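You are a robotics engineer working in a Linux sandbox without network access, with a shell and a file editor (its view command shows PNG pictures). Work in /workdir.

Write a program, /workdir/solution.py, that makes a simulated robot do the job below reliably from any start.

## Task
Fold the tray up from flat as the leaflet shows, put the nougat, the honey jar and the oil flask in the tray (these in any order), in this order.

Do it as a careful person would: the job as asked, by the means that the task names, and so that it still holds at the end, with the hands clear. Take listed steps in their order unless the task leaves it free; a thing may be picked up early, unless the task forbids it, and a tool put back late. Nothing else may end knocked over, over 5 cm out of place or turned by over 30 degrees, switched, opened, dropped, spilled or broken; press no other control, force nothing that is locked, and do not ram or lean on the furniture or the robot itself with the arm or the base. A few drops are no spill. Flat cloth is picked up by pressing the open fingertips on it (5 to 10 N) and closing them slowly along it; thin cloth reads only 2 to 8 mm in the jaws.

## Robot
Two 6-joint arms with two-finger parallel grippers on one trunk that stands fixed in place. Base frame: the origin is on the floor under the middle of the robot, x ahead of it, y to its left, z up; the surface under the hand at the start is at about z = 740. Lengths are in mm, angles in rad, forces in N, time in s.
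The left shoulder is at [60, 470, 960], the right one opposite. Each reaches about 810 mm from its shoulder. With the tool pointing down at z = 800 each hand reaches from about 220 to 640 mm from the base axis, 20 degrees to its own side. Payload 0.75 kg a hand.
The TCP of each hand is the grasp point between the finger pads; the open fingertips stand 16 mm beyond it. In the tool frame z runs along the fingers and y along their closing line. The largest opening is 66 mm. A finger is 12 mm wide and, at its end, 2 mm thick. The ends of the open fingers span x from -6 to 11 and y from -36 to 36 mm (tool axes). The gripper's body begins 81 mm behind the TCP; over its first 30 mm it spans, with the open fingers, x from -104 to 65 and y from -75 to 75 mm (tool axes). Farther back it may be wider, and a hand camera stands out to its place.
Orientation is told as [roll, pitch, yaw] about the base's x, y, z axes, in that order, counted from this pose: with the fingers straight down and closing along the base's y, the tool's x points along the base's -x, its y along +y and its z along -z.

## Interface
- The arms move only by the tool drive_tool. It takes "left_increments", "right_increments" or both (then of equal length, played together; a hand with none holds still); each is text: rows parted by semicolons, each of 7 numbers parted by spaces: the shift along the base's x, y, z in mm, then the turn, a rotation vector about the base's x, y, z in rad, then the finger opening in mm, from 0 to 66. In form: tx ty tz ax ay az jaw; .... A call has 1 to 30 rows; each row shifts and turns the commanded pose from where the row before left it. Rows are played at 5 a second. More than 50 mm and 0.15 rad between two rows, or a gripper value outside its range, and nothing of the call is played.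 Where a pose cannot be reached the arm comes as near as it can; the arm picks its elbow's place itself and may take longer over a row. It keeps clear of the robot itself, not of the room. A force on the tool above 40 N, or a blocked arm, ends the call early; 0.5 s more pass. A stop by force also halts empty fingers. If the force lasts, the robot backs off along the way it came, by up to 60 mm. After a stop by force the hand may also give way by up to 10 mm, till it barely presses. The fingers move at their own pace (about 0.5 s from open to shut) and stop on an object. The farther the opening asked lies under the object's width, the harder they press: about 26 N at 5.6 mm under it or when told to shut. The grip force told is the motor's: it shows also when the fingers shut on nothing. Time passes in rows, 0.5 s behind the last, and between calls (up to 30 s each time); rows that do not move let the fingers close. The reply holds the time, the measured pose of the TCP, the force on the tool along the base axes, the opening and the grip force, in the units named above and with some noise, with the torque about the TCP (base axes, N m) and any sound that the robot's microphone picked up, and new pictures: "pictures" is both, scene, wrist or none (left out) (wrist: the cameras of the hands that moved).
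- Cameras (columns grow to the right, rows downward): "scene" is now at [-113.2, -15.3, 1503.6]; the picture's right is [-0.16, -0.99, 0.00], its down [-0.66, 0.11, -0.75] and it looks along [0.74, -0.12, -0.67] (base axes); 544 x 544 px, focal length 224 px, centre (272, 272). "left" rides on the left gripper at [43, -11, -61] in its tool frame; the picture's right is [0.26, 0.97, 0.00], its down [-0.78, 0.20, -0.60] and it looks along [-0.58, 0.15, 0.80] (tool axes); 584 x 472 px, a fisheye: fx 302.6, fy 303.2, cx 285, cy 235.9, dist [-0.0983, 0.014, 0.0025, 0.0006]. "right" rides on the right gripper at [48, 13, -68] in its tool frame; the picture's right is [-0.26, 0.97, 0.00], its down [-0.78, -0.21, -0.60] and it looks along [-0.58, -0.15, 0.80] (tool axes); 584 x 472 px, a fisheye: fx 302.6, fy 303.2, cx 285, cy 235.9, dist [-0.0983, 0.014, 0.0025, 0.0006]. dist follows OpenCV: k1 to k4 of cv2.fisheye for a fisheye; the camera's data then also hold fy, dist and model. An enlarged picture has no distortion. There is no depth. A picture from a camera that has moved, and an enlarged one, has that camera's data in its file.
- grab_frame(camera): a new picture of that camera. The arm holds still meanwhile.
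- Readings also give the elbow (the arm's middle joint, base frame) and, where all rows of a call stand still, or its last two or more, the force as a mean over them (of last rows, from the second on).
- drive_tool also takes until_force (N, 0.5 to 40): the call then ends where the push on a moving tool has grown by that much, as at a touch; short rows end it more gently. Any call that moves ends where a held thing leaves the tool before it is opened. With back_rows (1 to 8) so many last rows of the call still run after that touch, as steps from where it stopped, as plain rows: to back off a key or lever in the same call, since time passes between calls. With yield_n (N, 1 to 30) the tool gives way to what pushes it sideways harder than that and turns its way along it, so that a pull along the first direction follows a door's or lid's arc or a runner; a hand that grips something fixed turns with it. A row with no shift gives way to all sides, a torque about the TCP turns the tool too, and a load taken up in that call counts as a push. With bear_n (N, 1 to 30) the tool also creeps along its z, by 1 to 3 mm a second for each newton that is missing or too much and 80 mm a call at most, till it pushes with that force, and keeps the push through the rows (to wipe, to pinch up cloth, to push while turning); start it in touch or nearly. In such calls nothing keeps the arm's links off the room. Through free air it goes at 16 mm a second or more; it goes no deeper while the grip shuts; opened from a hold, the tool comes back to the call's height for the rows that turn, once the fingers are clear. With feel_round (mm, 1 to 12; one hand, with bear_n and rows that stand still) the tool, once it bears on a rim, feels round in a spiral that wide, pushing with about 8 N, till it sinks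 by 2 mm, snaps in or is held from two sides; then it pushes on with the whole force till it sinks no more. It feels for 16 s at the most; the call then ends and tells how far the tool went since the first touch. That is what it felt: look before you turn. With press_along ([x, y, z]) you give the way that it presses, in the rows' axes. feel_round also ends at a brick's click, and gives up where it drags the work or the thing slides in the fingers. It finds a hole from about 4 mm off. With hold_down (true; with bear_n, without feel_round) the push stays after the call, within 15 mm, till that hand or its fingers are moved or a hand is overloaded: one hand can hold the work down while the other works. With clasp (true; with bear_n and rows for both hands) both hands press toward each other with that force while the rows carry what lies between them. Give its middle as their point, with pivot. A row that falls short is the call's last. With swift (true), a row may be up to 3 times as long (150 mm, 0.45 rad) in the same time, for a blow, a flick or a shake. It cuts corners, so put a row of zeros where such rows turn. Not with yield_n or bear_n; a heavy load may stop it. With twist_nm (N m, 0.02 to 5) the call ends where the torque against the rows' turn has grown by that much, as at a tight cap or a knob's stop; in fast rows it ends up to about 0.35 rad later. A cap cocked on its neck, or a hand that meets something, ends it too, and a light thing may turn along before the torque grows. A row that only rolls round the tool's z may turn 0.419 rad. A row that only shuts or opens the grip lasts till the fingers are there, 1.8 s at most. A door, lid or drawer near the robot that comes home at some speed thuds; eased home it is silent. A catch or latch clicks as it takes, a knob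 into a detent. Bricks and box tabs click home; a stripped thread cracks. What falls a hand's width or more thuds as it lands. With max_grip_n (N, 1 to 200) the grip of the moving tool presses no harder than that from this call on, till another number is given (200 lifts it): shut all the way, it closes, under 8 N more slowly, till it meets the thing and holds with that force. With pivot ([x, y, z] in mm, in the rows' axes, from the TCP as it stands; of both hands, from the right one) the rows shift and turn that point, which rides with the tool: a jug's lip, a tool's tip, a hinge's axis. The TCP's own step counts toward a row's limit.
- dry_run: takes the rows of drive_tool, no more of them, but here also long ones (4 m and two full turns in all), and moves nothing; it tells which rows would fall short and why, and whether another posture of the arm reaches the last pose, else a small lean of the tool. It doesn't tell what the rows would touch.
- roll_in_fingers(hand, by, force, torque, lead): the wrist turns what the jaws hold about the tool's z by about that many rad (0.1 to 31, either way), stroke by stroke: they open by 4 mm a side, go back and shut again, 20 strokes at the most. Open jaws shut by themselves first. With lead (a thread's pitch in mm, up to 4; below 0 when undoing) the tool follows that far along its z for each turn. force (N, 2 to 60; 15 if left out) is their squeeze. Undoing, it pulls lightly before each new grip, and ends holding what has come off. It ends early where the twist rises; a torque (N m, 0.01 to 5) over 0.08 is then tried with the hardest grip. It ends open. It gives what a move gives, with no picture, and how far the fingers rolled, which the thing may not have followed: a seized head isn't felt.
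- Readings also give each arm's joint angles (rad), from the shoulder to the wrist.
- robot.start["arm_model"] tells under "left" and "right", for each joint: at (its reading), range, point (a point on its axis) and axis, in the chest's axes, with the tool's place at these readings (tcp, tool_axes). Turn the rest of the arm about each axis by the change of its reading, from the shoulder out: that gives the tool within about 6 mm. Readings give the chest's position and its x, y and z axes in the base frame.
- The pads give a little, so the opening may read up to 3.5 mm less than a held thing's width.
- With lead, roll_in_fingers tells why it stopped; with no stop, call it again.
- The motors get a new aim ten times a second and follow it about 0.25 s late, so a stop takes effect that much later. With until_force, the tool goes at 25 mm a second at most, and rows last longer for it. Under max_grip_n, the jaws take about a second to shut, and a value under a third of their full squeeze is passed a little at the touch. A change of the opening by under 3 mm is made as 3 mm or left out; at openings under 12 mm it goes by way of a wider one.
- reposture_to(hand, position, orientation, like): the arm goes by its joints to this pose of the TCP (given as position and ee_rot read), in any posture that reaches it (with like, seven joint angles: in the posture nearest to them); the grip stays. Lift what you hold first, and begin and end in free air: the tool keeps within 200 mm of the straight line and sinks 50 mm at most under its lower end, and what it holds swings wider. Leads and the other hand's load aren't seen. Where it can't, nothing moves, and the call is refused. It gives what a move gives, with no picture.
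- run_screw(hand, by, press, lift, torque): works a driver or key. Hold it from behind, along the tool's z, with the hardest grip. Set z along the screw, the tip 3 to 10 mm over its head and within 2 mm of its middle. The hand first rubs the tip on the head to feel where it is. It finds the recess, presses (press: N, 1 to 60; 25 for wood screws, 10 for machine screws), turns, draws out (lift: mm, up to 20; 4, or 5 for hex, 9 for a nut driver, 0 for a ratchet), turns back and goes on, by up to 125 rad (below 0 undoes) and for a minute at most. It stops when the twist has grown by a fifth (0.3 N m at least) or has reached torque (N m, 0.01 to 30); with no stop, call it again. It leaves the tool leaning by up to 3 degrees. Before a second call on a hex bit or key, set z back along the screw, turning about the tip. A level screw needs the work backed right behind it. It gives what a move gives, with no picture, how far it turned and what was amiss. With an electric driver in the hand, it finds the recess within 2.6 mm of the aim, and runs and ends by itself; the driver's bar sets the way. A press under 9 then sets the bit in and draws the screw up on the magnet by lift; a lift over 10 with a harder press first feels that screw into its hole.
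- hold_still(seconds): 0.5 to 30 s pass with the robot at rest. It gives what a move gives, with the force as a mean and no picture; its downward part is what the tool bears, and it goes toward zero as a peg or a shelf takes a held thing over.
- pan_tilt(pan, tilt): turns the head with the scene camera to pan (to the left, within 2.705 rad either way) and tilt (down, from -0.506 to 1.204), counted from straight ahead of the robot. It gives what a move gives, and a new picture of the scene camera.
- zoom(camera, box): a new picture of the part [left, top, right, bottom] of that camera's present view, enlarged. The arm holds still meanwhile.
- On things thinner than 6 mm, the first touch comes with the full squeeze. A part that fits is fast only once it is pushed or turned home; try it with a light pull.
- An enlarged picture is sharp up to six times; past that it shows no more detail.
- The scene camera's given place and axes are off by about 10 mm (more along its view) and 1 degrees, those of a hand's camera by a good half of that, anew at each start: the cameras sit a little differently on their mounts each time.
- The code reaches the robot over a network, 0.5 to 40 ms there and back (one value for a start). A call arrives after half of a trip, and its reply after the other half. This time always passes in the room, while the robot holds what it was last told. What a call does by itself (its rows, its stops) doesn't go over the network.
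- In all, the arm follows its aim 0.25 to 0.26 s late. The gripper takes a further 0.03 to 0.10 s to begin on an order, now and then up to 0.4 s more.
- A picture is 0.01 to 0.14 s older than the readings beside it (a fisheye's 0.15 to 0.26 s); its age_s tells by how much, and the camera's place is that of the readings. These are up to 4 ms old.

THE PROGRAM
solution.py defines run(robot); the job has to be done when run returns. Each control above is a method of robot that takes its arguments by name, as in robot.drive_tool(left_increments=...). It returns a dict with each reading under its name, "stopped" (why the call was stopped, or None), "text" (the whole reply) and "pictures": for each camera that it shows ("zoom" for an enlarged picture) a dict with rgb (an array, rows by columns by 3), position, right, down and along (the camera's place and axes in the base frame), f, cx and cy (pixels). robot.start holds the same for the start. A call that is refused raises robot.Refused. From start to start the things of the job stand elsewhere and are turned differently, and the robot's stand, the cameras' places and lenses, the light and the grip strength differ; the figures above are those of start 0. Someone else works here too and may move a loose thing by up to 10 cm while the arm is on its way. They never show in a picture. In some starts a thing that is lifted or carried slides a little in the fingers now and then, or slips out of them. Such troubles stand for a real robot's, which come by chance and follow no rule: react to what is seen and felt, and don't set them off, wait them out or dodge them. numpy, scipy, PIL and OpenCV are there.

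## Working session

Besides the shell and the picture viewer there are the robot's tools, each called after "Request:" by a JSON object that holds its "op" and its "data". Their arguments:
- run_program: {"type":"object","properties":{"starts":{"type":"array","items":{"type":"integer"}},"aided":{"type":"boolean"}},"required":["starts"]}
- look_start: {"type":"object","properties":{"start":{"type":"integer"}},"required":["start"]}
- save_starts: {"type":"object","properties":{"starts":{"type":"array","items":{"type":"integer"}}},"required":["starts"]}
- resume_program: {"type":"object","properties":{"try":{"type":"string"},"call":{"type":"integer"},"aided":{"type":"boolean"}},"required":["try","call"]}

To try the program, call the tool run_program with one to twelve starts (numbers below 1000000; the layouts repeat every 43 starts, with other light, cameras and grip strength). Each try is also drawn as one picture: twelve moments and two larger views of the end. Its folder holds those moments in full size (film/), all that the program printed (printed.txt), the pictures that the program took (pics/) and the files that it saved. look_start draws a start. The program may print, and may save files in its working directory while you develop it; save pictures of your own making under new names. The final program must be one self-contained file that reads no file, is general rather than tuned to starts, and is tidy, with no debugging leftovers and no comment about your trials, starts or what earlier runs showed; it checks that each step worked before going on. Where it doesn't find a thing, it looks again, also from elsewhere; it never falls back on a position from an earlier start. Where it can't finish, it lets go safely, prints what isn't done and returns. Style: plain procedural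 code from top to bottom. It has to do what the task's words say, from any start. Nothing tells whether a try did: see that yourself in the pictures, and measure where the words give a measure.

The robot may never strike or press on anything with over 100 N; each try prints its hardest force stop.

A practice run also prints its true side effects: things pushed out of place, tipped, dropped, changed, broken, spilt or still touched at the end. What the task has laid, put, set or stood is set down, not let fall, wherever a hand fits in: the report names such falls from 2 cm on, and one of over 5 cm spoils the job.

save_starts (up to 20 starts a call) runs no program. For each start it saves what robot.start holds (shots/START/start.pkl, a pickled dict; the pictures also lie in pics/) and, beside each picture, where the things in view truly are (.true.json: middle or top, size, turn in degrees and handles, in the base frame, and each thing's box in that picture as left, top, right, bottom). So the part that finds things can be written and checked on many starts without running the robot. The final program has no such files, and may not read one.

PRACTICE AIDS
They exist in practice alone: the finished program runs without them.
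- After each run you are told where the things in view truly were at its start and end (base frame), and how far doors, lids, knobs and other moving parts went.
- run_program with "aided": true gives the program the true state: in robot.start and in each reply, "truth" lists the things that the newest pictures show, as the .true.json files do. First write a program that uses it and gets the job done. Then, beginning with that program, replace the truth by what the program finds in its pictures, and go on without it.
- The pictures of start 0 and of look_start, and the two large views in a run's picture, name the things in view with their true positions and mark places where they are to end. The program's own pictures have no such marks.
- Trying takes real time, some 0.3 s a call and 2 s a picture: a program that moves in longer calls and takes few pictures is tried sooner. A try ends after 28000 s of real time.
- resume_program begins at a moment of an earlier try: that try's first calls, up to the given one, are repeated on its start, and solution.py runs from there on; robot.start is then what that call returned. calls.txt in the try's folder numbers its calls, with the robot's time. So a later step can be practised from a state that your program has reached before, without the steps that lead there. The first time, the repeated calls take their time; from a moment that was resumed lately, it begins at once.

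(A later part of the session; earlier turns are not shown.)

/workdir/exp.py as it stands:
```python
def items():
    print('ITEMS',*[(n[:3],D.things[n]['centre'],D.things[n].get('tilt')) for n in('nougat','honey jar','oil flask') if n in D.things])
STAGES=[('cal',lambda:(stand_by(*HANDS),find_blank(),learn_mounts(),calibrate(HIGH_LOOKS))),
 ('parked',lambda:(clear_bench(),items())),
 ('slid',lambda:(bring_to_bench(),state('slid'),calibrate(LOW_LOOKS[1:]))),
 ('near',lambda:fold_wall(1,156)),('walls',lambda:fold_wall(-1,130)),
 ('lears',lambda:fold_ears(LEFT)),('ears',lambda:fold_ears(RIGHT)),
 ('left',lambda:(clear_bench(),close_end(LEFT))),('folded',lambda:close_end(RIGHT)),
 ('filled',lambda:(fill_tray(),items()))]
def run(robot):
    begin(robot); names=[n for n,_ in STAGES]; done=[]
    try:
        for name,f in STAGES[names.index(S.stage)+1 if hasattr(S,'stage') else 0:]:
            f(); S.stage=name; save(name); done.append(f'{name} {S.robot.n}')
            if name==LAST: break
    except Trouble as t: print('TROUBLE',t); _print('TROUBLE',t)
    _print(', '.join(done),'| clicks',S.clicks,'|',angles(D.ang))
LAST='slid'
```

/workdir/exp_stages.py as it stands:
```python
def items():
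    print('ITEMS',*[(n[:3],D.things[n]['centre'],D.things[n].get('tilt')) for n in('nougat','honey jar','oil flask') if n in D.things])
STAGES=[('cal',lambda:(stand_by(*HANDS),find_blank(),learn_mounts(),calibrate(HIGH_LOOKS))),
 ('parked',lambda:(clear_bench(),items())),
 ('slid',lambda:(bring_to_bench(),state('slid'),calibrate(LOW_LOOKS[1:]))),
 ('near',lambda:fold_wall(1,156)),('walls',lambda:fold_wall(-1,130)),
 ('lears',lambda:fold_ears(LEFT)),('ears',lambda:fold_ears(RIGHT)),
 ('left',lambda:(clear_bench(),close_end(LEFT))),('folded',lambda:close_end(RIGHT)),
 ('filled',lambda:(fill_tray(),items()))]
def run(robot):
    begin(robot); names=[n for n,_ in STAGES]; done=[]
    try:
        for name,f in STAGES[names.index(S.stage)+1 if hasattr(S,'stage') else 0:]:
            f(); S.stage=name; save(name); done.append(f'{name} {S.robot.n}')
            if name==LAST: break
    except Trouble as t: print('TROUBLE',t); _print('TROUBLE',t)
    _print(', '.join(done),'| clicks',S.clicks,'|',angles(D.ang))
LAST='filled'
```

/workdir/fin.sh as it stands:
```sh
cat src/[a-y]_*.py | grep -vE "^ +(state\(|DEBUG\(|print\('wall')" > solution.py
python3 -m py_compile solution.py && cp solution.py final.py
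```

Request:
{"op": "run_program", "data": {"starts": [48,49,50,51,52,53,54,55,56,57,58,61], "aided": true}}

```text
start 48: the program ran to its end; ended at 216 s after 183 calls; force stops 0; side effects: none; picture: runs/123_start48/film.png
truly, at the start (base frame, mm): tray middle [369.0, -102.0, 741.0], turned -130.0 degrees; nougat middle [590.0, 223.0, 756.0], turned -55.0 degrees; tray inside top [372.0, -104.0, 743.0], turned -130.0 degrees; honey jar middle [394.0, 266.0, 772.0], turned -2.0 degrees; oil flask middle [305.0, -344.0, 803.0], turned 137.0 degrees; tray left front ear middle [392.0, 68.0, 741.0], turned to 0.0 degrees (shut 90.0, open 0.0); tray left inner wall middle [501.0, 54.0, 741.0], turned to 0.0 degrees (shut 90.0, open 0.0); tray left wall top middle [482.0, 32.0, 741.0], turned to 0.0 degrees (shut 90.0, open 0.0); tray left outer wall middle [463.0, 9.0, 741.0], turned to 0.0 degrees (shut 90.0, open 0.0); tray right back ear middle [346.0, -272.0, 741.0], turned to 0.0 degrees (shut 90.0, open 0.0); tray right outer wall middle [276.0, -213.0, 741.0], turned to 0.0 degrees (shut 90.0, open 0.0); tray right wall top middle [257.0, -236.0, 741.0], turned to 0.0 degrees (shut 90.0, open 0.0); tray back wall middle [441.0, -162.0, 741.0], turned to 0.0 degrees (shut 90.0, open 0.0); tray front wall middle [298.0, -42.0, 741.0], turned to 0.0 degrees (shut 90.0, open 0.0); tray right inner wall middle [238.0, -258.0, 741.0], turned to 0.0 degrees (shut 90.0, open 0.0); tray right front ear middle [206.0, -153.0, 741.0], turned to 0.0 degrees (shut 90.0, open 0.0)
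truly, at the end (base frame, mm): tray middle [379.0, 6.0, 742.0], turned -90.0 degrees; nougat middle [587.0, 501.0, 756.0], turned 2.0 degrees; tray inside top [383.0, 6.0, 743.0], turned -90.0 degrees; honey jar middle [385.0, 497.0, 772.0], turned 28.0 degrees; oil flask middle [441.0, -483.0, 803.0], turned 107.0 degrees; tray right back ear middle [471.0, -138.0, 742.0], turned to 0.0 degrees (shut 90.0, open 0.0); tray left back ear middle [469.0, 151.0, 742.0], turned to 0.0 degrees (shut 90.0, open 0.0); tray right outer wall middle [380.0, -139.0, 741.0], turned to -0.0 degrees (shut 90.0, open 0.0); tray left outer wall middle [378.0, 151.0, 741.0], turned to -0.0 degrees (shut 90.0, open 0.0); tray right wall top middle [380.0, -169.0, 742.0], turned to 0.2 degrees (shut 90.0, open 0.0); tray back wall middle [472.0, 7.0, 742.0], turned to 0.0 degrees (shut 90.0, open 0.0); tray left wall top middle [377.0, 181.0, 742.0], turned to 0.1 degrees (shut 90.0, open 0.0); tray right inner wall middle [380.0, -198.0, 742.0], turned to -0.0 degrees (shut 90.0, open 0.0); tray left inner wall middle [377.0, 210.0, 742.0], turned to -0.0 degrees (shut 90.0, open 0.0); tray right front ear middle [288.0, -139.0, 742.0], turned to 0.0 degrees (shut 90.0, open 0.0); tray left front ear middle [286.0, 150.0, 742.0], turned to 0.0 degrees (shut 90.0, open 0.0)
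truly, parts that move: tray left front ear turns from 90 (shut) to 0 (open) degrees: 0 at the start, 0 to 0 on the way, 0 at the end; tray left inner wall turns from 90 (shut) to 0 (open) degrees: 0 at the start, 0 to 0 on the way, -0 at the end; tray left wall top turns from 90 (shut) to 0 (open) degrees: 0 at the start, 0 to 0.1 on the way, 0.1 at the end; tray left outer wall turns from 90 (shut) to 0 (open) degrees: 0 at the start, 0 to 0 on the way, -0 at the end; tray right back ear turns from 90 (shut) to 0 (open) degrees: 0 at the start, 0 to 0 on the way, 0 at the end; tray right outer wall turns from 90 (shut) to 0 (open) degrees: 0 at the start, 0 to 0 on the way, -0 at the end; tray right wall top turns from 90 (shut) to 0 (open) degrees: 0 at the start, 0 to 0.2 on the way, 0.2 at the end; tray back wall turns from 90 (shut) to 0 (open) degrees: 0 at the start, 0 to 0 on the way, 0 at the end
cal 25, parked 134, slid 183 | clicks 0 |

start 49: the program ran to its end; ended at 168 s after 140 calls; force stops 0; side effects: none; picture: runs/123_start49/film.png
truly, at the start (base frame, mm): tray middle [332.0, -6.0, 741.0], turned -112.0 degrees; nougat middle [577.0, 190.0, 756.0], turned -21.0 degrees; tray inside top [336.0, -7.0, 743.0], turned -112.0 degrees; honey jar middle [469.0, 453.0, 772.0], turned -178.0 degrees; oil flask middle [419.0, -311.0, 803.0], turned -144.0 degrees; tray right back ear middle [365.0, -174.0, 741.0], turned to 0.0 degrees (shut 90.0, open 0.0); tray right outer wall middle [279.0, -141.0, 741.0], turned to 0.0 degrees (shut 90.0, open 0.0); tray right wall top middle [268.0, -169.0, 741.0], turned to 0.0 degrees (shut 90.0, open 0.0); tray back wall middle [419.0, -40.0, 741.0], turned to 0.0 degrees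 (shut 90.0, open 0.0); tray right inner wall middle [257.0, -196.0, 741.0], turned to 0.0 degrees (shut 90.0, open 0.0); tray right front ear middle [194.0, -107.0, 741.0], turned to 0.0 degrees (shut 90.0, open 0.0); tray left front ear middle [300.0, 162.0, 741.0], turned to 0.0 degrees (shut 90.0, open 0.0); tray left outer wall middle [386.0, 129.0, 741.0], turned to 0.0 degrees (shut 90.0, open 0.0); tray left wall top middle [397.0, 157.0, 741.0], turned to 0.0 degrees (shut 90.0, open 0.0); tray front wall middle [246.0, 28.0, 741.0], turned to 0.0 degrees (shut 90.0, open 0.0); tray left inner wall middle [407.0, 184.0, 741.0], turned to 0.0 degrees (shut 90.0, open 0.0)
truly, at the end (base frame, mm): tray middle [388.0, -1.0, 741.0], turned -91.0 degrees; nougat middle [604.0, 514.0, 756.0], turned 0.0 degrees; tray inside top [392.0, -1.0, 743.0], turned -91.0 degrees; honey jar middle [469.0, 453.0, 772.0], turned -178.0 degrees; oil flask middle [421.0, -493.0, 803.0], turned -174.0 degrees; tray right back ear middle [476.0, -148.0, 742.0], turned to 0.0 degrees (shut 90.0, open 0.0); tray left back ear middle [483.0, 141.0, 742.0], turned to 0.0 degrees (shut 90.0, open 0.0); tray left outer wall middle [391.0, 144.0, 741.0], turned to -0.0 degrees (shut 90.0, open 0.0); tray right outer wall middle [384.0, -146.0, 741.0], turned to -0.0 degrees (shut 90.0, open 0.0); tray left wall top middle [392.0, 174.0, 742.0], turned to 0.1 degrees (shut 90.0, open 0.0); tray right wall top middle [383.0, -176.0, 742.0], turned to 0.1 degrees (shut 90.0, open 0.0); tray back wall middle [481.0, -4.0, 742.0], turned to 0.0 degrees (shut 90.0, open 0.0); tray left inner wall middle [393.0, 203.0, 742.0], turned to -0.0 degrees (shut 90.0, open 0.0); tray right inner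 wall middle [383.0, -205.0, 742.0], turned to -0.0 degrees (shut 90.0, open 0.0); tray left front ear middle [299.0, 145.0, 742.0], turned to 0.0 degrees (shut 90.0, open 0.0); tray right front ear middle [292.0, -144.0, 742.0], turned to 0.0 degrees (shut 90.0, open 0.0)
truly, parts that move: tray right back ear turns from 90 (shut) to 0 (open) degrees: 0 at the start, 0 to 0 on the way, 0 at the end; tray right outer wall turns from 90 (shut) to 0 (open) degrees: 0 at the start, 0 to 0 on the way, -0 at the end; tray right wall top turns from 90 (shut) to 0 (open) degrees: 0 at the start, 0 to 0.1 on the way, 0.1 at the end; tray back wall turns from 90 (shut) to 0 (open) degrees: 0 at the start, 0 to 0 on the way, 0 at the end; tray right inner wall turns from 90 (shut) to 0 (open) degrees: 0 at the start, 0 to 0 on the way, -0 at the end; tray right front ear turns from 90 (shut) to 0 (open) degrees: 0 at the start, 0 to 0 on the way, 0 at the end; tray left front ear turns from 90 (shut) to 0 (open) degrees: 0 at the start, 0 to 0 on the way, 0 at the end; tray left outer wall turns from 90 (shut) to 0 (open) degrees: 0 at the start, 0 to 0 on the way, -0 at the end
cal 25, parked 95, slid 140 | clicks 0 |

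start 50: the program ran to its end; ended at 173 s after 144 calls; force stops 0; side effects: none; picture: runs/123_start50/film.png
truly, at the start (base frame, mm): tray middle [347.0, -92.0, 741.0], turned 117.0 degrees; nougat middle [628.0, 173.0, 756.0], turned -16.0 degrees; tray inside top [343.0, -94.0, 743.0], turned 117.0 degrees; honey jar middle [304.0, 237.0, 772.0], turned -128.0 degrees; oil flask middle [537.0, -399.0, 803.0], turned 145.0 degrees; tray right front ear middle [362.0, 78.0, 741.0], turned to 0.0 degrees (shut 90.0, open 0.0); tray left outer wall middle [413.0, -221.0, 741.0], turned to 0.0 degrees (shut 90.0, open 0.0); tray right wall top middle [267.0, 63.0, 741.0], turned to 0.0 degrees (shut 90.0, open 0.0); tray right outer wall middle [280.0, 37.0, 741.0], turned to 0.0 degrees (shut 90.0, open 0.0); tray left back ear middle [331.0, -263.0, 741.0], turned to 0.0 degrees (shut 90.0, open 0.0); tray right inner wall middle [253.0, 89.0, 741.0], turned to 0.0 degrees (shut 90.0, open 0.0); tray left wall top middle [427.0, -248.0, 741.0], turned to 0.0 degrees (shut 90.0, open 0.0); tray left inner wall middle [440.0, -274.0, 741.0], turned to 0.0 degrees (shut 90.0, open 0.0); tray back wall middle [264.0, -135.0, 741.0], turned to 0.0 degrees (shut 90.0, open 0.0); tray left front ear middle [494.0, -179.0, 741.0], turned to 0.0 degrees (shut 90.0, open 0.0); tray front wall middle [430.0, -50.0, 741.0], turned to 0.0 degrees (shut 90.0, open 0.0)
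truly, at the end (base frame, mm): tray middle [386.0, -11.0, 742.0], turned 91.0 degrees; nougat middle [628.0, 173.0, 756.0], turned -16.0 degrees; tray inside top [382.0, -11.0, 743.0], turned 91.0 degrees; honey jar middle [346.0, 488.0, 772.0], turned -113.0 degrees; oil flask middle [540.0, -498.0, 803.0], turned 130.0 degrees; tray left front ear middle [479.0, -155.0, 742.0], turned to 0.0 degrees (shut 90.0, open 0.0); tray right front ear middle [476.0, 134.0, 742.0], turned to 0.0 degrees (shut 90.0, open 0.0); tray left outer wall middle [387.0, -156.0, 741.0], turned to -0.0 degrees (shut 90.0, open 0.0); tray right outer wall middle [384.0, 134.0, 742.0], turned to -0.0 degrees (shut 90.0, open 0.0); tray left wall top middle [387.0, -186.0, 742.0], turned to 0.1 degrees (shut 90.0, open 0.0); tray right wall top middle [384.0, 164.0, 742.0], turned to 0.1 degrees (shut 90.0, open 0.0); tray front wall middle [479.0, -10.0, 742.0], turned to 0.0 degrees (shut 90.0, open 0.0); tray left inner wall middle [388.0, -215.0, 742.0], turned to -0.0 degrees (shut 90.0, open 0.0); tray right inner wall middle [384.0, 193.0, 742.0], turned to -0.0 degrees (shut 90.0, open 0.0); tray left back ear middle [295.0, -156.0, 742.0], turned to 0.0 degrees (shut 90.0, open 0.0); tray right back ear middle [293.0, 133.0, 742.0], turned to 0.0 degrees (shut 90.0, open 0.0)
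truly, parts that move: tray right front ear turns from 90 (shut) to 0 (open) degrees: 0 at the start, 0 to 0 on the way, 0 at the end; tray left outer wall turns from 90 (shut) to 0 (open) degrees: 0 at the start, 0 to 0 on the way, -0 at the end; tray right wall top turns from 90 (shut) to 0 (open) degrees: 0 at the start, 0 to 0.1 on the way, 0.1 at the end; tray right outer wall turns from 90 (shut) to 0 (open) degrees: 0 at the start, 0 to 0 on the way, -0 at the end; tray left back ear turns from 90 (shut) to 0 (open) degrees: 0 at the start, 0 to 0 on the way, 0 at the end; tray right inner wall turns from 90 (shut) to 0 (open) degrees: 0 at the start, 0 to 0 on the way, -0 at the end; tray left wall top turns from 90 (shut) to 0 (open) degrees: 0 at the start, 0 to 0.1 on the way, 0.1 at the end; tray left inner wall turns from 90 (shut) to 0 (open) degrees: 0 at the start, 0 to 0 on the way, -0 at the end
cal 25, parked 99, slid 144 | clicks 0 |

start 51: the program ran to its end; ended at 216 s after 178 calls; force stops 0; side effects: none; picture: runs/123_start51/film.png
truly, at the start (base frame, mm): tray middle [268.0, -16.0, 741.0], turned -74.0 degrees; nougat middle [506.0, 125.0, 756.0], turned -8.0 degrees; tray inside top [272.0, -15.0, 743.0], turned -74.0 degrees; honey jar middle [306.0, 212.0, 772.0], turned -16.0 degrees; oil flask middle [503.0, -152.0, 803.0], turned 27.0 degrees; tray right outer wall middle [307.0, -156.0, 741.0], turned to 0.0 degrees (shut 90.0, open 0.0); tray right wall top middle [316.0, -184.0, 741.0], turned to 0.0 degrees (shut 90.0, open 0.0); tray right back ear middle [396.0, -130.0, 741.0], turned to 0.0 degrees (shut 90.0, open 0.0); tray right inner wall middle [324.0, -213.0, 741.0], turned to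 0.0 degrees (shut 90.0, open 0.0); tray right front ear middle [219.0, -180.0, 741.0], turned to 0.0 degrees (shut 90.0, open 0.0); tray back wall middle [358.0, 9.0, 741.0], turned to 0.0 degrees (shut 90.0, open 0.0); tray left back ear middle [317.0, 148.0, 741.0], turned to 0.0 degrees (shut 90.0, open 0.0); tray front wall middle [178.0, -41.0, 741.0], turned to 0.0 degrees (shut 90.0, open 0.0); tray left outer wall middle [229.0, 123.0, 741.0], turned to 0.0 degrees (shut 90.0, open 0.0); tray left wall top middle [221.0, 152.0, 741.0], turned to 0.0 degrees (shut 90.0, open 0.0); tray left inner wall middle [213.0, 180.0, 741.0], turned to 0.0 degrees (shut 90.0, open 0.0)
truly, at the end (base frame, mm): tray middle [376.0, -11.0, 742.0], turned -87.0 degrees; nougat middle [507.0, 486.0, 756.0], turned 0.0 degrees; tray inside top [380.0, -10.0, 743.0], turned -87.0 degrees; honey jar middle [345.0, 488.0, 772.0], turned 58.0 degrees; oil flask middle [499.0, -493.0, 803.0], turned -2.0 degrees; tray right back ear middle [475.0, -150.0, 742.0], turned to -0.0 degrees (shut 90.0, open 0.0); tray left back ear middle [460.0, 138.0, 742.0], turned to 0.0 degrees (shut 90.0, open 0.0); tray right outer wall middle [383.0, -155.0, 742.0], turned to 0.0 degrees (shut 90.0, open 0.0); tray left outer wall middle [369.0, 134.0, 742.0], turned to 0.0 degrees (shut 90.0, open 0.0); tray right wall top middle [385.0, -185.0, 742.0], turned to 0.0 degrees (shut 90.0, open 0.0); tray back wall middle [469.0, -6.0, 742.0], turned to -0.0 degrees (shut 90.0, open 0.0); tray left wall top middle [367.0, 164.0, 742.0], turned to 0.0 degrees (shut 90.0, open 0.0); tray right inner wall middle [386.0, -214.0, 742.0], turned to 0.0 degrees (shut 90.0, open 0.0); tray left inner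 wall middle [366.0, 193.0, 742.0], turned to 0.0 degrees (shut 90.0, open 0.0); tray right front ear middle [291.0, -159.0, 742.0], turned to 0.0 degrees (shut 90.0, open 0.0); tray left front ear middle [277.0, 129.0, 742.0], turned to 0.0 degrees (shut 90.0, open 0.0)
truly, parts that move: tray right outer wall turns from 90 (shut) to 0 (open) degrees: 0 at the start, 0 to 0 on the way, 0 at the end; tray right wall top turns from 90 (shut) to 0 (open) degrees: 0 at the start, 0 to 0 on the way, 0 at the end; tray right back ear turns from 90 (shut) to 0 (open) degrees: 0 at the start, 0 to 0 on the way, -0 at the end; tray right inner wall turns from 90 (shut) to 0 (open) degrees: 0 at the start, 0 to 0 on the way, 0 at the end; tray right front ear turns from 90 (shut) to 0 (open) degrees: 0 at the start, 0 to 0 on the way, 0 at the end; tray back wall turns from 90 (shut) to 0 (open) degrees: 0 at the start, 0 to 0 on the way, -0 at the end; tray left back ear turns from 90 (shut) to 0 (open) degrees: 0 at the start, 0 to 0 on the way, 0 at the end; tray front wall turns from 90 (shut) to 0 (open) degrees: 0 at the start, 0 to 0 on the way, 0 at the end
cal 25, parked 138, slid 178 | clicks 0 |

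start 52: the program ran to its end; ended at 214 s after 181 calls; force stops 0; side effects: none; picture: runs/123_start52/film.png
truly, at the start (base frame, mm): tray middle [332.0, -95.0, 741.0], turned 111.0 degrees; nougat middle [423.0, 242.0, 756.0], turned 134.0 degrees; tray inside top [328.0, -96.0, 743.0], turned 111.0 degrees; honey jar middle [495.0, 326.0, 772.0], turned 3.0 degrees; oil flask middle [462.0, -404.0, 803.0], turned 87.0 degrees; tray left outer wall middle [384.0, -230.0, 741.0], turned to 0.0 degrees (shut 90.0, open 0.0); tray left wall top middle [395.0, -258.0, 741.0], turned to 0.0 degrees (shut 90.0, open 0.0); tray right front ear middle [366.0, 73.0, 741.0], turned to 0.0 degrees (shut 90.0, open 0.0); tray left back ear middle [299.0, -263.0, 741.0], turned to 0.0 degrees (shut 90.0, open 0.0); tray right inner wall middle [258.0, 96.0, 741.0], turned to 0.0 degrees (shut 90.0, open 0.0); tray right wall top middle [269.0, 68.0, 741.0], turned to 0.0 degrees (shut 90.0, open 0.0); tray left inner wall middle [406.0, -285.0, 741.0], turned to 0.0 degrees (shut 90.0, open 0.0); tray right outer wall middle [280.0, 40.0, 741.0], turned to 0.0 degrees (shut 90.0, open 0.0); tray left front ear middle [470.0, -197.0, 741.0], turned to 0.0 degrees (shut 90.0, open 0.0); tray back wall middle [245.0, -129.0, 741.0], turned to 0.0 degrees (shut 90.0, open 0.0); tray front wall middle [419.0, -61.0, 741.0], turned to 0.0 degrees (shut 90.0, open 0.0)
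truly, at the end (base frame, mm): tray middle [388.0, -7.0, 742.0], turned 91.0 degrees; nougat middle [340.0, 489.0, 756.0], turned -180.0 degrees; tray inside top [384.0, -7.0, 743.0], turned 91.0 degrees; honey jar middle [482.0, 488.0, 772.0], turned 18.0 degrees; oil flask middle [455.0, -491.0, 803.0], turned 73.0 degrees; tray left front ear middle [482.0, -150.0, 742.0], turned to 0.0 degrees (shut 90.0, open 0.0); tray right front ear middle [477.0, 139.0, 742.0], turned to 0.0 degrees (shut 90.0, open 0.0); tray left outer wall middle [390.0, -152.0, 742.0], turned to -0.0 degrees (shut 90.0, open 0.0); tray right outer wall middle [385.0, 138.0, 742.0], turned to -0.0 degrees (shut 90.0, open 0.0); tray left wall top middle [391.0, -182.0, 742.0], turned to 0.2 degrees (shut 90.0, open 0.0); tray right wall top middle [385.0, 168.0, 742.0], turned to 0.2 degrees (shut 90.0, open 0.0); tray front wall middle [481.0, -6.0, 742.0], turned to 0.0 degrees (shut 90.0, open 0.0); tray left inner wall middle [391.0, -211.0, 742.0], turned to -0.0 degrees (shut 90.0, open 0.0); tray right inner wall middle [384.0, 197.0, 742.0], turned to 0.0 degrees (shut 90.0, open 0.0); tray left back ear middle [298.0, -153.0, 742.0], turned to 0.0 degrees (shut 90.0, open 0.0); tray right back ear middle [293.0, 136.0, 742.0], turned to 0.0 degrees (shut 90.0, open 0.0)
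truly, parts that move: tray left outer wall turns from 90 (shut) to 0 (open) degrees: 0 at the start, 0 to 0 on the way, -0 at the end; tray left wall top turns from 90 (shut) to 0 (open) degrees: 0 at the start, 0 to 0.2 on the way, 0.2 at the end; tray right front ear turns from 90 (shut) to 0 (open) degrees: 0 at the start, 0 to 0 on the way, 0 at the end; tray left back ear turns from 90 (shut) to 0 (open) degrees: 0 at the start, 0 to 0 on the way, 0 at the end; tray right inner wall turns from 90 (shut) to 0 (open) degrees: 0 at the start, 0 to 0 on the way, 0 at the end; tray right wall top turns from 90 (shut) to 0 (open) degrees: 0 at the start, 0 to 0.2 on the way, 0.2 at the end; tray left inner wall turns from 90 (shut) to 0 (open) degrees: 0 at the start, 0 to 0 on the way, -0 at the end; tray right outer wall turns from 90 (shut) to 0 (open) degrees: 0 at the start, 0 to 0 on the way, -0 at the end
cal 25, parked 135, slid 181 | clicks 0 |

start 53: the program ran to its end; ended at 229 s after 196 calls; force stops 0; side effects: none; picture: runs/123_start53/film.png
truly, at the start (base frame, mm): tray middle [460.0, 69.0, 741.0], turned -81.0 degrees; nougat middle [339.0, 307.0, 756.0], turned -36.0 degrees; tray inside top [464.0, 69.0, 743.0], turned -81.0 degrees; honey jar middle [516.0, 294.0, 772.0], turned 71.0 degrees; oil flask middle [501.0, -332.0, 803.0], turned 40.0 degrees; tray left wall top middle [433.0, 241.0, 741.0], turned to 0.0 degrees (shut 90.0, open 0.0); tray left outer wall middle [438.0, 212.0, 741.0], turned to 0.0 degrees (shut 90.0, open 0.0); tray left inner wall middle [428.0, 270.0, 741.0], turned to 0.0 degrees (shut 90.0, open 0.0); tray left front ear middle [347.0, 197.0, 741.0], turned to 0.0 degrees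 (shut 90.0, open 0.0); tray left back ear middle [528.0, 226.0, 741.0], turned to 0.0 degrees (shut 90.0, open 0.0); tray front wall middle [368.0, 54.0, 741.0], turned to 0.0 degrees (shut 90.0, open 0.0); tray back wall middle [552.0, 83.0, 741.0], turned to 0.0 degrees (shut 90.0, open 0.0); tray right front ear middle [392.0, -88.0, 741.0], turned to 0.0 degrees (shut 90.0, open 0.0); tray right outer wall middle [483.0, -75.0, 741.0], turned to 0.0 degrees (shut 90.0, open 0.0); tray right wall top middle [487.0, -104.0, 741.0], turned to 0.0 degrees (shut 90.0, open 0.0); tray right inner wall middle [492.0, -133.0, 741.0], turned to 0.0 degrees (shut 90.0, open 0.0)
truly, at the end (base frame, mm): tray middle [395.0, 5.0, 741.0], turned -88.0 degrees; nougat middle [339.0, 492.0, 756.0], turned 0.0 degrees; tray inside top [399.0, 5.0, 743.0], turned -88.0 degrees; honey jar middle [517.0, 495.0, 772.0], turned 86.0 degrees; oil flask middle [488.0, -489.0, 803.0], turned 26.0 degrees; tray right back ear middle [492.0, -137.0, 742.0], turned to 0.0 degrees (shut 90.0, open 0.0); tray left back ear middle [482.0, 152.0, 742.0], turned to 0.0 degrees (shut 90.0, open 0.0); tray right outer wall middle [400.0, -140.0, 741.0], turned to -0.0 degrees (shut 90.0, open 0.0); tray left outer wall middle [391.0, 150.0, 741.0], turned to -0.0 degrees (shut 90.0, open 0.0); tray right wall top middle [401.0, -170.0, 742.0], turned to 0.1 degrees (shut 90.0, open 0.0); tray back wall middle [488.0, 8.0, 742.0], turned to 0.0 degrees (shut 90.0, open 0.0); tray left wall top middle [390.0, 180.0, 742.0], turned to 0.1 degrees (shut 90.0, open 0.0); tray right inner wall middle [402.0, -199.0, 742.0], turned to 0.0 degrees (shut 90.0, open 0.0); tray left inner wall middle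 [389.0, 209.0, 742.0], turned to -0.0 degrees (shut 90.0, open 0.0); tray right front ear middle [308.0, -142.0, 742.0], turned to 0.0 degrees (shut 90.0, open 0.0); tray left front ear middle [299.0, 146.0, 742.0], turned to 0.0 degrees (shut 90.0, open 0.0)
truly, parts that move: tray left wall top turns from 90 (shut) to 0 (open) degrees: 0 at the start, 0 to 0.1 on the way, 0.1 at the end; tray left outer wall turns from 90 (shut) to 0 (open) degrees: 0 at the start, 0 to 0 on the way, -0 at the end; tray left inner wall turns from 90 (shut) to 0 (open) degrees: 0 at the start, 0 to 0 on the way, -0 at the end; tray left front ear turns from 90 (shut) to 0 (open) degrees: 0 at the start, 0 to 0 on the way, 0 at the end; tray left back ear turns from 90 (shut) to 0 (open) degrees: 0 at the start, 0 to 0 on the way, 0 at the end; tray front wall turns from 90 (shut) to 0 (open) degrees: 0 at the start, 0 to 0 on the way, 0 at the end; tray back wall turns from 90 (shut) to 0 (open) degrees: 0 at the start, 0 to 0 on the way, 0 at the end; tray right front ear turns from 90 (shut) to 0 (open) degrees: 0 at the start, 0 to 0 on the way, 0 at the end
cal 25, parked 135, slid 196 | clicks 0 |

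start 54: the program ran to its end; ended at 245 s after 199 calls; force stops 0; side effects: none; picture: runs/123_start54/film.png
truly, at the start (base frame, mm): tray middle [507.0, 13.0, 741.0], turned 80.0 degrees; nougat middle [339.0, 291.0, 756.0], turned 76.0 degrees; tray inside top [503.0, 14.0, 743.0], turned 80.0 degrees; honey jar middle [396.0, 194.0, 772.0], turned -87.0 degrees; oil flask middle [294.0, -365.0, 803.0], turned -28.0 degrees; tray right back ear middle [442.0, 172.0, 741.0], turned to 0.0 degrees (shut 90.0, open 0.0); tray left back ear middle [392.0, -113.0, 741.0], turned to 0.0 degrees (shut 90.0, open 0.0); tray back wall middle [416.0, 30.0, 741.0], turned to 0.0 degrees (shut 90.0, open 0.0); tray left outer wall middle [482.0, -129.0, 741.0], turned to 0.0 degrees (shut 90.0, open 0.0); tray right outer wall middle [533.0, 156.0, 741.0], turned to 0.0 degrees (shut 90.0, open 0.0); tray left wall top middle [477.0, -159.0, 741.0], turned to 0.0 degrees (shut 90.0, open 0.0); tray right wall top middle [538.0, 186.0, 741.0], turned to 0.0 degrees (shut 90.0, open 0.0); tray left inner wall middle [472.0, -188.0, 741.0], turned to 0.0 degrees (shut 90.0, open 0.0); tray right inner wall middle [543.0, 215.0, 741.0], turned to 0.0 degrees (shut 90.0, open 0.0); tray left front ear middle [573.0, -145.0, 741.0], turned to 0.0 degrees (shut 90.0, open 0.0); tray right front ear middle [623.0, 140.0, 741.0], turned to 0.0 degrees (shut 90.0, open 0.0)
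truly, at the end (base frame, mm): tray middle [397.0, -1.0, 742.0], turned 89.0 degrees; nougat middle [562.0, 494.0, 756.0], turned -179.0 degrees; tray inside top [393.0, -1.0, 743.0], turned 89.0 degrees; honey jar middle [401.0, 492.0, 772.0], turned -42.0 degrees; oil flask middle [347.0, -489.0, 803.0], turned -58.0 degrees; tray right front ear middle [490.0, 142.0, 742.0], turned to 0.0 degrees (shut 90.0, open 0.0); tray left front ear middle [487.0, -147.0, 742.0], turned to 0.0 degrees (shut 90.0, open 0.0); tray right outer wall middle [398.0, 144.0, 741.0], turned to -0.0 degrees (shut 90.0, open 0.0); tray left outer wall middle [395.0, -146.0, 741.0], turned to -0.0 degrees (shut 90.0, open 0.0); tray right wall top middle [398.0, 174.0, 742.0], turned to 0.1 degrees (shut 90.0, open 0.0); tray front wall middle [490.0, -2.0, 742.0], turned to 0.0 degrees (shut 90.0, open 0.0); tray left wall top middle [395.0, -176.0, 742.0], turned to 0.1 degrees (shut 90.0, open 0.0); tray right inner wall middle [399.0, 203.0, 742.0], turned to 0.0 degrees (shut 90.0, open 0.0); tray left inner wall middle [395.0, -205.0, 742.0], turned to 0.0 degrees (shut 90.0, open 0.0); tray right back ear middle [306.0, 144.0, 742.0], turned to 0.0 degrees (shut 90.0, open 0.0); tray left back ear middle [304.0, -145.0, 742.0], turned to 0.0 degrees (shut 90.0, open 0.0)
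truly, parts that move: tray right back ear turns from 90 (shut) to 0 (open) degrees: 0 at the start, 0 to 0 on the way, 0 at the end; tray left back ear turns from 90 (shut) to 0 (open) degrees: 0 at the start, 0 to 0 on the way, 0 at the end; tray back wall turns from 90 (shut) to 0 (open) degrees: 0 at the start, 0 to 0 on the way, 0 at the end; tray left outer wall turns from 90 (shut) to 0 (open) degrees: 0 at the start, 0 to 0 on the way, -0 at the end; tray right outer wall turns from 90 (shut) to 0 (open) degrees: 0 at the start, 0 to 0 on the way, -0 at the end; tray left wall top turns from 90 (shut) to 0 (open) degrees: 0 at the start, 0 to 0.1 on the way, 0.1 at the end; tray right wall top turns from 90 (shut) to 0 (open) degrees: 0 at the start, 0 to 0.1 on the way, 0.1 at the end; tray left inner wall turns from 90 (shut) to 0 (open) degrees: 0 at the start, 0 to 0 on the way, 0 at the end
cal 25, parked 134, slid 199 | clicks 0 |

start 55: the program ran to its end; ended at 230 s after 190 calls; force stops 0; side effects: none; picture: runs/123_start55/film.png
truly, at the start (base frame, mm): tray middle [520.0, 16.0, 741.0], turned -83.0 degrees; nougat middle [441.0, 284.0, 756.0], turned 11.0 degrees; tray inside top [524.0, 17.0, 743.0], turned -83.0 degrees; honey jar middle [294.0, 242.0, 772.0], turned 92.0 degrees; oil flask middle [551.0, -434.0, 803.0], turned -104.0 degrees; tray left front ear middle [411.0, 148.0, 741.0], turned to 0.0 degrees (shut 90.0, open 0.0); tray left wall top middle [499.0, 190.0, 741.0], turned to 0.0 degrees (shut 90.0, open 0.0); tray left inner wall middle [495.0, 219.0, 741.0], turned to 0.0 degrees (shut 90.0, open 0.0); tray left outer wall middle [502.0, 160.0, 741.0], turned to 0.0 degrees (shut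 90.0, open 0.0); tray front wall middle [428.0, 5.0, 741.0], turned to 0.0 degrees (shut 90.0, open 0.0); tray right front ear middle [447.0, -138.0, 741.0], turned to 0.0 degrees (shut 90.0, open 0.0); tray left back ear middle [593.0, 171.0, 741.0], turned to 0.0 degrees (shut 90.0, open 0.0); tray right outer wall middle [538.0, -128.0, 741.0], turned to 0.0 degrees (shut 90.0, open 0.0); tray right wall top middle [542.0, -157.0, 741.0], turned to 0.0 degrees (shut 90.0, open 0.0); tray right inner wall middle [545.0, -186.0, 741.0], turned to 0.0 degrees (shut 90.0, open 0.0); tray back wall middle [613.0, 28.0, 741.0], turned to 0.0 degrees (shut 90.0, open 0.0)
truly, at the end (base frame, mm): tray middle [393.0, -6.0, 742.0], turned -89.0 degrees; nougat middle [510.0, 482.0, 756.0], turned -1.0 degrees; tray inside top [397.0, -6.0, 743.0], turned -89.0 degrees; honey jar middle [349.0, 485.0, 772.0], turned 92.0 degrees; oil flask middle [551.0, -501.0, 803.0], turned -104.0 degrees; tray left back ear middle [483.0, 140.0, 742.0], turned to 0.0 degrees (shut 90.0, open 0.0); tray right back ear middle [487.0, -149.0, 742.0], turned to 0.0 degrees (shut 90.0, open 0.0); tray right outer wall middle [396.0, -151.0, 741.0], turned to -0.0 degrees (shut 90.0, open 0.0); tray left outer wall middle [391.0, 139.0, 741.0], turned to -0.0 degrees (shut 90.0, open 0.0); tray right wall top middle [396.0, -181.0, 742.0], turned to 0.1 degrees (shut 90.0, open 0.0); tray left wall top middle [390.0, 169.0, 742.0], turned to 0.1 degrees (shut 90.0, open 0.0); tray back wall middle [486.0, -4.0, 742.0], turned to 0.0 degrees (shut 90.0, open 0.0); tray right inner wall middle [397.0, -210.0, 742.0], turned to -0.0 degrees (shut 90.0, open 0.0); tray left inner wall middle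 [390.0, 198.0, 742.0], turned to 0.0 degrees (shut 90.0, open 0.0); tray right front ear middle [304.0, -152.0, 742.0], turned to 0.0 degrees (shut 90.0, open 0.0); tray left front ear middle [299.0, 137.0, 742.0], turned to 0.0 degrees (shut 90.0, open 0.0)
truly, parts that move: tray left front ear turns from 90 (shut) to 0 (open) degrees: 0 at the start, 0 to 0 on the way, 0 at the end; tray left wall top turns from 90 (shut) to 0 (open) degrees: 0 at the start, 0 to 0.1 on the way, 0.1 at the end; tray left inner wall turns from 90 (shut) to 0 (open) degrees: 0 at the start, 0 to 0 on the way, 0 at the end; tray left outer wall turns from 90 (shut) to 0 (open) degrees: 0 at the start, 0 to 0 on the way, -0 at the end; tray front wall turns from 90 (shut) to 0 (open) degrees: 0 at the start, 0 to 0 on the way, 0 at the end; tray right front ear turns from 90 (shut) to 0 (open) degrees: 0 at the start, 0 to 0 on the way, 0 at the end; tray left back ear turns from 90 (shut) to 0 (open) degrees: 0 at the start, 0 to 0 on the way, 0 at the end; tray right outer wall turns from 90 (shut) to 0 (open) degrees: 0 at the start, 0 to 0 on the way, -0 at the end
cal 25, parked 130, slid 190 | clicks 0 |

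start 56: the program ran to its end; ended at 201 s after 168 calls; force stops 0; side effects: none; picture: runs/123_start56/film.png
truly, at the start (base frame, mm): tray middle [469.0, -39.0, 741.0], turned -97.0 degrees; nougat middle [523.0, 367.0, 756.0], turned 27.0 degrees; tray inside top [473.0, -40.0, 743.0], turned -97.0 degrees; honey jar middle [366.0, 188.0, 772.0], turned 108.0 degrees; oil flask middle [425.0, -335.0, 803.0], turned 175.0 degrees; tray right front ear middle [360.0, -172.0, 741.0], turned to 0.0 degrees (shut 90.0, open 0.0); tray front wall middle [377.0, -28.0, 741.0], turned to 0.0 degrees (shut 90.0, open 0.0); tray right outer wall middle [452.0, -183.0, 741.0], turned to 0.0 degrees (shut 90.0, open 0.0); tray left front ear middle [395.0, 115.0, 741.0], turned to 0.0 degrees (shut 90.0, open 0.0); tray right wall top middle [448.0, -213.0, 741.0], turned to 0.0 degrees (shut 90.0, open 0.0); tray right inner wall middle [444.0, -242.0, 741.0], turned to 0.0 degrees (shut 90.0, open 0.0); tray left wall top middle [490.0, 134.0, 741.0], turned to 0.0 degrees (shut 90.0, open 0.0); tray left inner wall middle [494.0, 163.0, 741.0], turned to 0.0 degrees (shut 90.0, open 0.0); tray left outer wall middle [486.0, 105.0, 741.0], turned to 0.0 degrees (shut 90.0, open 0.0); tray right back ear middle [543.0, -194.0, 741.0], turned to 0.0 degrees (shut 90.0, open 0.0); tray back wall middle [561.0, -51.0, 741.0], turned to 0.0 degrees (shut 90.0, open 0.0)
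truly, at the end (base frame, mm): tray middle [406.0, -6.0, 742.0], turned -92.0 degrees; nougat middle [523.0, 494.0, 756.0], turned 0.0 degrees; tray inside top [410.0, -6.0, 743.0], turned -92.0 degrees; honey jar middle [361.0, 494.0, 772.0], turned 152.0 degrees; oil flask middle [427.0, -487.0, 803.0], turned 160.0 degrees; tray right back ear middle [493.0, -154.0, 742.0], turned to 0.0 degrees (shut 90.0, open 0.0); tray left back ear middle [503.0, 135.0, 742.0], turned to 0.0 degrees (shut 90.0, open 0.0); tray right outer wall middle [401.0, -151.0, 742.0], turned to 0.0 degrees (shut 90.0, open 0.0); tray left outer wall middle [412.0, 139.0, 742.0], turned to 0.0 degrees (shut 90.0, open 0.0); tray right wall top middle [400.0, -181.0, 742.0], turned to 0.0 degrees (shut 90.0, open 0.0); tray back wall middle [499.0, -9.0, 741.0], turned to 0.0 degrees (shut 90.0, open 0.0); tray left wall top middle [413.0, 169.0, 742.0], turned to 0.0 degrees (shut 90.0, open 0.0); tray right inner wall middle [399.0, -210.0, 742.0], turned to 0.0 degrees (shut 90.0, open 0.0); tray left inner wall middle [414.0, 198.0, 742.0], turned to 0.0 degrees (shut 90.0, open 0.0); tray right front ear middle [309.0, -147.0, 742.0], turned to 0.0 degrees (shut 90.0, open 0.0); tray left front ear middle [320.0, 142.0, 742.0], turned to 0.0 degrees (shut 90.0, open 0.0)
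truly, parts that move: tray right front ear turns from 90 (shut) to 0 (open) degrees: 0 at the start, 0 to 0 on the way, 0 at the end; tray front wall turns from 90 (shut) to 0 (open) degrees: 0 at the start, 0 to 0 on the way, -0 at the end; tray right outer wall turns from 90 (shut) to 0 (open) degrees: 0 at the start, 0 to 0 on the way, 0 at the end; tray left front ear turns from 90 (shut) to 0 (open) degrees: 0 at the start, 0 to 0 on the way, 0 at the end; tray right wall top turns from 90 (shut) to 0 (open) degrees: 0 at the start, 0 to 0 on the way, 0 at the end; tray right inner wall turns from 90 (shut) to 0 (open) degrees: 0 at the start, 0 to 0 on the way, 0 at the end; tray left wall top turns from 90 (shut) to 0 (open) degrees: 0 at the start, 0 to 0 on the way, 0 at the end; tray left inner wall turns from 90 (shut) to 0 (open) degrees: 0 at the start, 0 to 0 on the way, 0 at the end
cal 25, parked 126, slid 168 | clicks 0 |

start 57: the program ran to its end; ended at 171 s after 147 calls; force stops 0; side effects: none; picture: runs/123_start57/film.png
truly, at the start (base frame, mm): tray middle [375.0, 17.0, 741.0], turned -72.0 degrees; nougat middle [591.0, 193.0, 756.0], turned -134.0 degrees; tray inside top [379.0, 18.0, 743.0], turned -72.0 degrees; honey jar middle [378.0, 412.0, 772.0], turned -175.0 degrees; oil flask middle [362.0, -396.0, 803.0], turned -42.0 degrees; tray left outer wall middle [330.0, 155.0, 741.0], turned to 0.0 degrees (shut 90.0, open 0.0); tray left wall top middle [321.0, 183.0, 741.0], turned to 0.0 degrees (shut 90.0, open 0.0); tray left inner wall middle [312.0, 211.0, 741.0], turned to 0.0 degrees (shut 90.0, open 0.0); tray left front ear middle [243.0, 126.0, 741.0], turned to 0.0 degrees (shut 90.0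, open 0.0); tray left back ear middle [418.0, 183.0, 741.0], turned to 0.0 degrees (shut 90.0, open 0.0); tray right front ear middle [333.0, -149.0, 741.0], turned to 0.0 degrees (shut 90.0, open 0.0); tray front wall middle [287.0, -12.0, 741.0], turned to 0.0 degrees (shut 90.0, open 0.0); tray back wall middle [464.0, 46.0, 741.0], turned to 0.0 degrees (shut 90.0, open 0.0); tray right outer wall middle [421.0, -121.0, 741.0], turned to 0.0 degrees (shut 90.0, open 0.0); tray right wall top middle [430.0, -149.0, 741.0], turned to 0.0 degrees (shut 90.0, open 0.0); tray right inner wall middle [439.0, -177.0, 741.0], turned to 0.0 degrees (shut 90.0, open 0.0)
truly, at the end (base frame, mm): tray middle [389.0, 2.0, 742.0], turned -88.0 degrees; nougat middle [591.0, 193.0, 756.0], turned -134.0 degrees; tray inside top [393.0, 2.0, 743.0], turned -88.0 degrees; honey jar middle [362.0, 494.0, 772.0], turned -159.0 degrees; oil flask middle [371.0, -490.0, 803.0], turned -57.0 degrees; tray right back ear middle [487.0, -139.0, 742.0], turned to 0.0 degrees (shut 90.0, open 0.0); tray left back ear middle [475.0, 150.0, 742.0], turned to 0.0 degrees (shut 90.0, open 0.0); tray right outer wall middle [395.0, -143.0, 742.0], turned to 0.0 degrees (shut 90.0, open 0.0); tray left outer wall middle [384.0, 147.0, 741.0], turned to -0.0 degrees (shut 90.0, open 0.0); tray right wall top middle [396.0, -173.0, 742.0], turned to 0.1 degrees (shut 90.0, open 0.0); tray back wall middle [482.0, 6.0, 742.0], turned to 0.0 degrees (shut 90.0, open 0.0); tray left wall top middle [382.0, 177.0, 742.0], turned to 0.2 degrees (shut 90.0, open 0.0); tray right inner wall middle [398.0, -202.0, 742.0], turned to -0.0 degrees (shut 90.0, open 0.0); tray left inner wall middle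 [381.0, 206.0, 742.0], turned to -0.0 degrees (shut 90.0, open 0.0); tray right front ear middle [303.0, -146.0, 742.0], turned to 0.0 degrees (shut 90.0, open 0.0); tray left front ear middle [292.0, 143.0, 742.0], turned to 0.0 degrees (shut 90.0, open 0.0)
truly, parts that move: tray left outer wall turns from 90 (shut) to 0 (open) degrees: 0 at the start, 0 to 0 on the way, -0 at the end; tray left wall top turns from 90 (shut) to 0 (open) degrees: 0 at the start, 0 to 0.2 on the way, 0.2 at the end; tray left inner wall turns from 90 (shut) to 0 (open) degrees: 0 at the start, 0 to 0 on the way, -0 at the end; tray left front ear turns from 90 (shut) to 0 (open) degrees: 0 at the start, 0 to 0 on the way, 0 at the end; tray left back ear turns from 90 (shut) to 0 (open) degrees: 0 at the start, 0 to 0 on the way, 0 at the end; tray right front ear turns from 90 (shut) to 0 (open) degrees: 0 at the start, 0 to 0 on the way, 0 at the end; tray front wall turns from 90 (shut) to 0 (open) degrees: 0 at the start, 0 to 0 on the way, 0 at the end; tray back wall turns from 90 (shut) to 0 (open) degrees: 0 at the start, 0 to 0 on the way, 0 at the end
cal 25, parked 99, slid 147 | clicks 0 |

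start 58: the program ran to its end; ended at 230 s after 190 calls; force stops 0; side effects: none; picture: runs/123_start58/film.png
truly, at the start (base frame, mm): tray middle [476.0, -5.0, 741.0], turned -112.0 degrees; nougat middle [508.0, 285.0, 756.0], turned 175.0 degrees; tray inside top [480.0, -6.0, 743.0], turned -112.0 degrees; honey jar middle [413.0, 302.0, 772.0], turned 48.0 degrees; oil flask middle [310.0, -298.0, 803.0], turned 17.0 degrees; tray right front ear middle [338.0, -106.0, 741.0], turned to 0.0 degrees (shut 90.0, open 0.0); tray left front ear middle [444.0, 163.0, 741.0], turned to 0.0 degrees (shut 90.0, open 0.0); tray right wall top middle [412.0, -168.0, 741.0], turned to 0.0 degrees (shut 90.0, open 0.0); tray front wall middle [390.0, 29.0, 741.0], turned to 0.0 degrees (shut 90.0, open 0.0); tray right inner wall middle [401.0, -195.0, 741.0], turned to 0.0 degrees (shut 90.0, open 0.0); tray right outer wall middle [423.0, -140.0, 741.0], turned to 0.0 degrees (shut 90.0, open 0.0); tray left outer wall middle [530.0, 130.0, 741.0], turned to 0.0 degrees (shut 90.0, open 0.0); tray left wall top middle [541.0, 158.0, 741.0], turned to 0.0 degrees (shut 90.0, open 0.0); tray left inner wall middle [551.0, 185.0, 741.0], turned to 0.0 degrees (shut 90.0, open 0.0); tray right back ear middle [508.0, -173.0, 741.0], turned to 0.0 degrees (shut 90.0, open 0.0); tray back wall middle [563.0, -39.0, 741.0], turned to 0.0 degrees (shut 90.0, open 0.0)
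truly, at the end (base frame, mm): tray middle [394.0, 4.0, 742.0], turned -92.0 degrees; nougat middle [557.0, 495.0, 756.0], turned -179.0 degrees; tray inside top [398.0, 4.0, 743.0], turned -92.0 degrees; honey jar middle [397.0, 493.0, 772.0], turned 78.0 degrees; oil flask middle [342.0, -489.0, 803.0], turned -12.0 degrees; tray left back ear middle [491.0, 146.0, 742.0], turned to 0.0 degrees (shut 90.0, open 0.0); tray right back ear middle [482.0, -143.0, 742.0], turned to 0.0 degrees (shut 90.0, open 0.0); tray left outer wall middle [399.0, 149.0, 742.0], turned to -0.0 degrees (shut 90.0, open 0.0); tray right outer wall middle [390.0, -141.0, 741.0], turned to -0.0 degrees (shut 90.0, open 0.0); tray back wall middle [488.0, 1.0, 742.0], turned to 0.0 degrees (shut 90.0, open 0.0); tray left wall top middle [400.0, 179.0, 742.0], turned to 0.1 degrees (shut 90.0, open 0.0); tray right wall top middle [389.0, -171.0, 742.0], turned to 0.1 degrees (shut 90.0, open 0.0); tray left inner wall middle [401.0, 208.0, 742.0], turned to -0.0 degrees (shut 90.0, open 0.0); tray right inner wall middle [388.0, -200.0, 742.0], turned to -0.0 degrees (shut 90.0, open 0.0); tray left front ear middle [307.0, 151.0, 742.0], turned to 0.0 degrees (shut 90.0, open 0.0); tray right front ear middle [298.0, -137.0, 742.0], turned to 0.0 degrees (shut 90.0, open 0.0)
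truly, parts that move: tray right front ear turns from 90 (shut) to 0 (open) degrees: 0 at the start, 0 to 0 on the way, 0 at the end; tray left front ear turns from 90 (shut) to 0 (open) degrees: 0 at the start, 0 to 0 on the way, 0 at the end; tray right wall top turns from 90 (shut) to 0 (open) degrees: 0 at the start, 0 to 0.1 on the way, 0.1 at the end; tray front wall turns from 90 (shut) to 0 (open) degrees: 0 at the start, 0 to 0 on the way, 0 at the end; tray right inner wall turns from 90 (shut) to 0 (open) degrees: 0 at the start, 0 to 0 on the way, -0 at the end; tray right outer wall turns from 90 (shut) to 0 (open) degrees: 0 at the start, 0 to 0 on the way, -0 at the end; tray left outer wall turns from 90 (shut) to 0 (open) degrees: 0 at the start, 0 to 0 on the way, -0 at the end; tray left wall top turns from 90 (shut) to 0 (open) degrees: 0 at the start, 0 to 0.1 on the way, 0.1 at the end
cal 25, parked 130, slid 190 | clicks 0 |

start 61: the program ran to its end; ended at 215 s after 181 calls; force stops 0; side effects: none; picture: runs/123_start61/film.png
truly, at the start (base frame, mm): tray middle [353.0, -104.0, 741.0], turned -69.0 degrees; nougat middle [536.0, 38.0, 756.0], turned -12.0 degrees; tray inside top [356.0, -102.0, 743.0], turned -69.0 degrees; honey jar middle [328.0, 241.0, 772.0], turned 136.0 degrees; oil flask middle [558.0, -314.0, 803.0], turned -74.0 degrees; tray left inner wall middle [280.0, 87.0, 741.0], turned to 0.0 degrees (shut 90.0, open 0.0); tray left wall top middle [290.0, 60.0, 741.0], turned to 0.0 degrees (shut 90.0, open 0.0); tray left back ear middle [387.0, 64.0, 741.0], turned to 0.0 degrees (shut 90.0, open 0.0); tray left outer wall middle [301.0, 32.0, 741.0], turned to 0.0 degrees (shut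 90.0, open 0.0); tray left front ear middle [215.0, -1.0, 741.0], turned to 0.0 degrees (shut 90.0, open 0.0); tray front wall middle [265.0, -137.0, 741.0], turned to 0.0 degrees (shut 90.0, open 0.0); tray right front ear middle [318.0, -271.0, 741.0], turned to 0.0 degrees (shut 90.0, open 0.0); tray right outer wall middle [404.0, -239.0, 741.0], turned to 0.0 degrees (shut 90.0, open 0.0); tray back wall middle [440.0, -71.0, 741.0], turned to 0.0 degrees (shut 90.0, open 0.0); tray right wall top middle [415.0, -267.0, 741.0], turned to 0.0 degrees (shut 90.0, open 0.0); tray right inner wall middle [425.0, -295.0, 741.0], turned to 0.0 degrees (shut 90.0, open 0.0)
truly, at the end (base frame, mm): tray middle [388.0, -2.0, 742.0], turned -89.0 degrees; nougat middle [546.0, 490.0, 756.0], turned -1.0 degrees; tray inside top [392.0, -2.0, 743.0], turned -89.0 degrees; honey jar middle [345.0, 491.0, 772.0], turned -179.0 degrees; oil flask middle [562.0, -493.0, 803.0], turned -89.0 degrees; tray left back ear middle [477.0, 145.0, 742.0], turned to 0.0 degrees (shut 90.0, open 0.0); tray right back ear middle [483.0, -144.0, 742.0], turned to 0.0 degrees (shut 90.0, open 0.0); tray left outer wall middle [385.0, 143.0, 741.0], turned to -0.0 degrees (shut 90.0, open 0.0); tray right outer wall middle [391.0, -147.0, 741.0], turned to -0.0 degrees (shut 90.0, open 0.0); tray left wall top middle [385.0, 173.0, 742.0], turned to 0.2 degrees (shut 90.0, open 0.0); tray right wall top middle [392.0, -177.0, 742.0], turned to 0.1 degrees (shut 90.0, open 0.0); tray back wall middle [481.0, 0.0, 742.0], turned to 0.0 degrees (shut 90.0, open 0.0); tray left inner wall middle [384.0, 202.0, 742.0], turned to -0.0 degrees (shut 90.0, open 0.0); tray right inner wall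 middle [392.0, -206.0, 742.0], turned to -0.0 degrees (shut 90.0, open 0.0); tray right front ear middle [299.0, -148.0, 742.0], turned to 0.0 degrees (shut 90.0, open 0.0); tray left front ear middle [293.0, 141.0, 742.0], turned to 0.0 degrees (shut 90.0, open 0.0)
truly, parts that move: tray left inner wall turns from 90 (shut) to 0 (open) degrees: 0 at the start, 0 to 0 on the way, -0 at the end; tray left wall top turns from 90 (shut) to 0 (open) degrees: 0 at the start, 0 to 0.2 on the way, 0.2 at the end; tray left back ear turns from 90 (shut) to 0 (open) degrees: 0 at the start, 0 to 0 on the way, 0 at the end; tray left outer wall turns from 90 (shut) to 0 (open) degrees: 0 at the start, 0 to 0 on the way, -0 at the end; tray left front ear turns from 90 (shut) to 0 (open) degrees: 0 at the start, 0 to 0 on the way, 0 at the end; tray front wall turns from 90 (shut) to 0 (open) degrees: 0 at the start, 0 to 0 on the way, 0 at the end; tray right front ear turns from 90 (shut) to 0 (open) degrees: 0 at the start, 0 to 0 on the way, 0 at the end; tray right outer wall turns from 90 (shut) to 0 (open) degrees: 0 at the start, 0 to 0 on the way, -0 at the end
cal 25, parked 136, slid 181 | clicks 0 |
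```

```bash
cd /workdir; cp exp_stages.py exp.py; sh fin.sh; python3 tmp/lint.py; awk 'length>120' solution.py | wc -l; cp solution.py old/final_124.py; grep -cE "state\(|DEBUG|truth|pickle" solution.py; diff old/final_118.py solution.py | grep -c '^[<>]'
```

```text
unused global run
unused in match score
undefined set()
0
0
29
```

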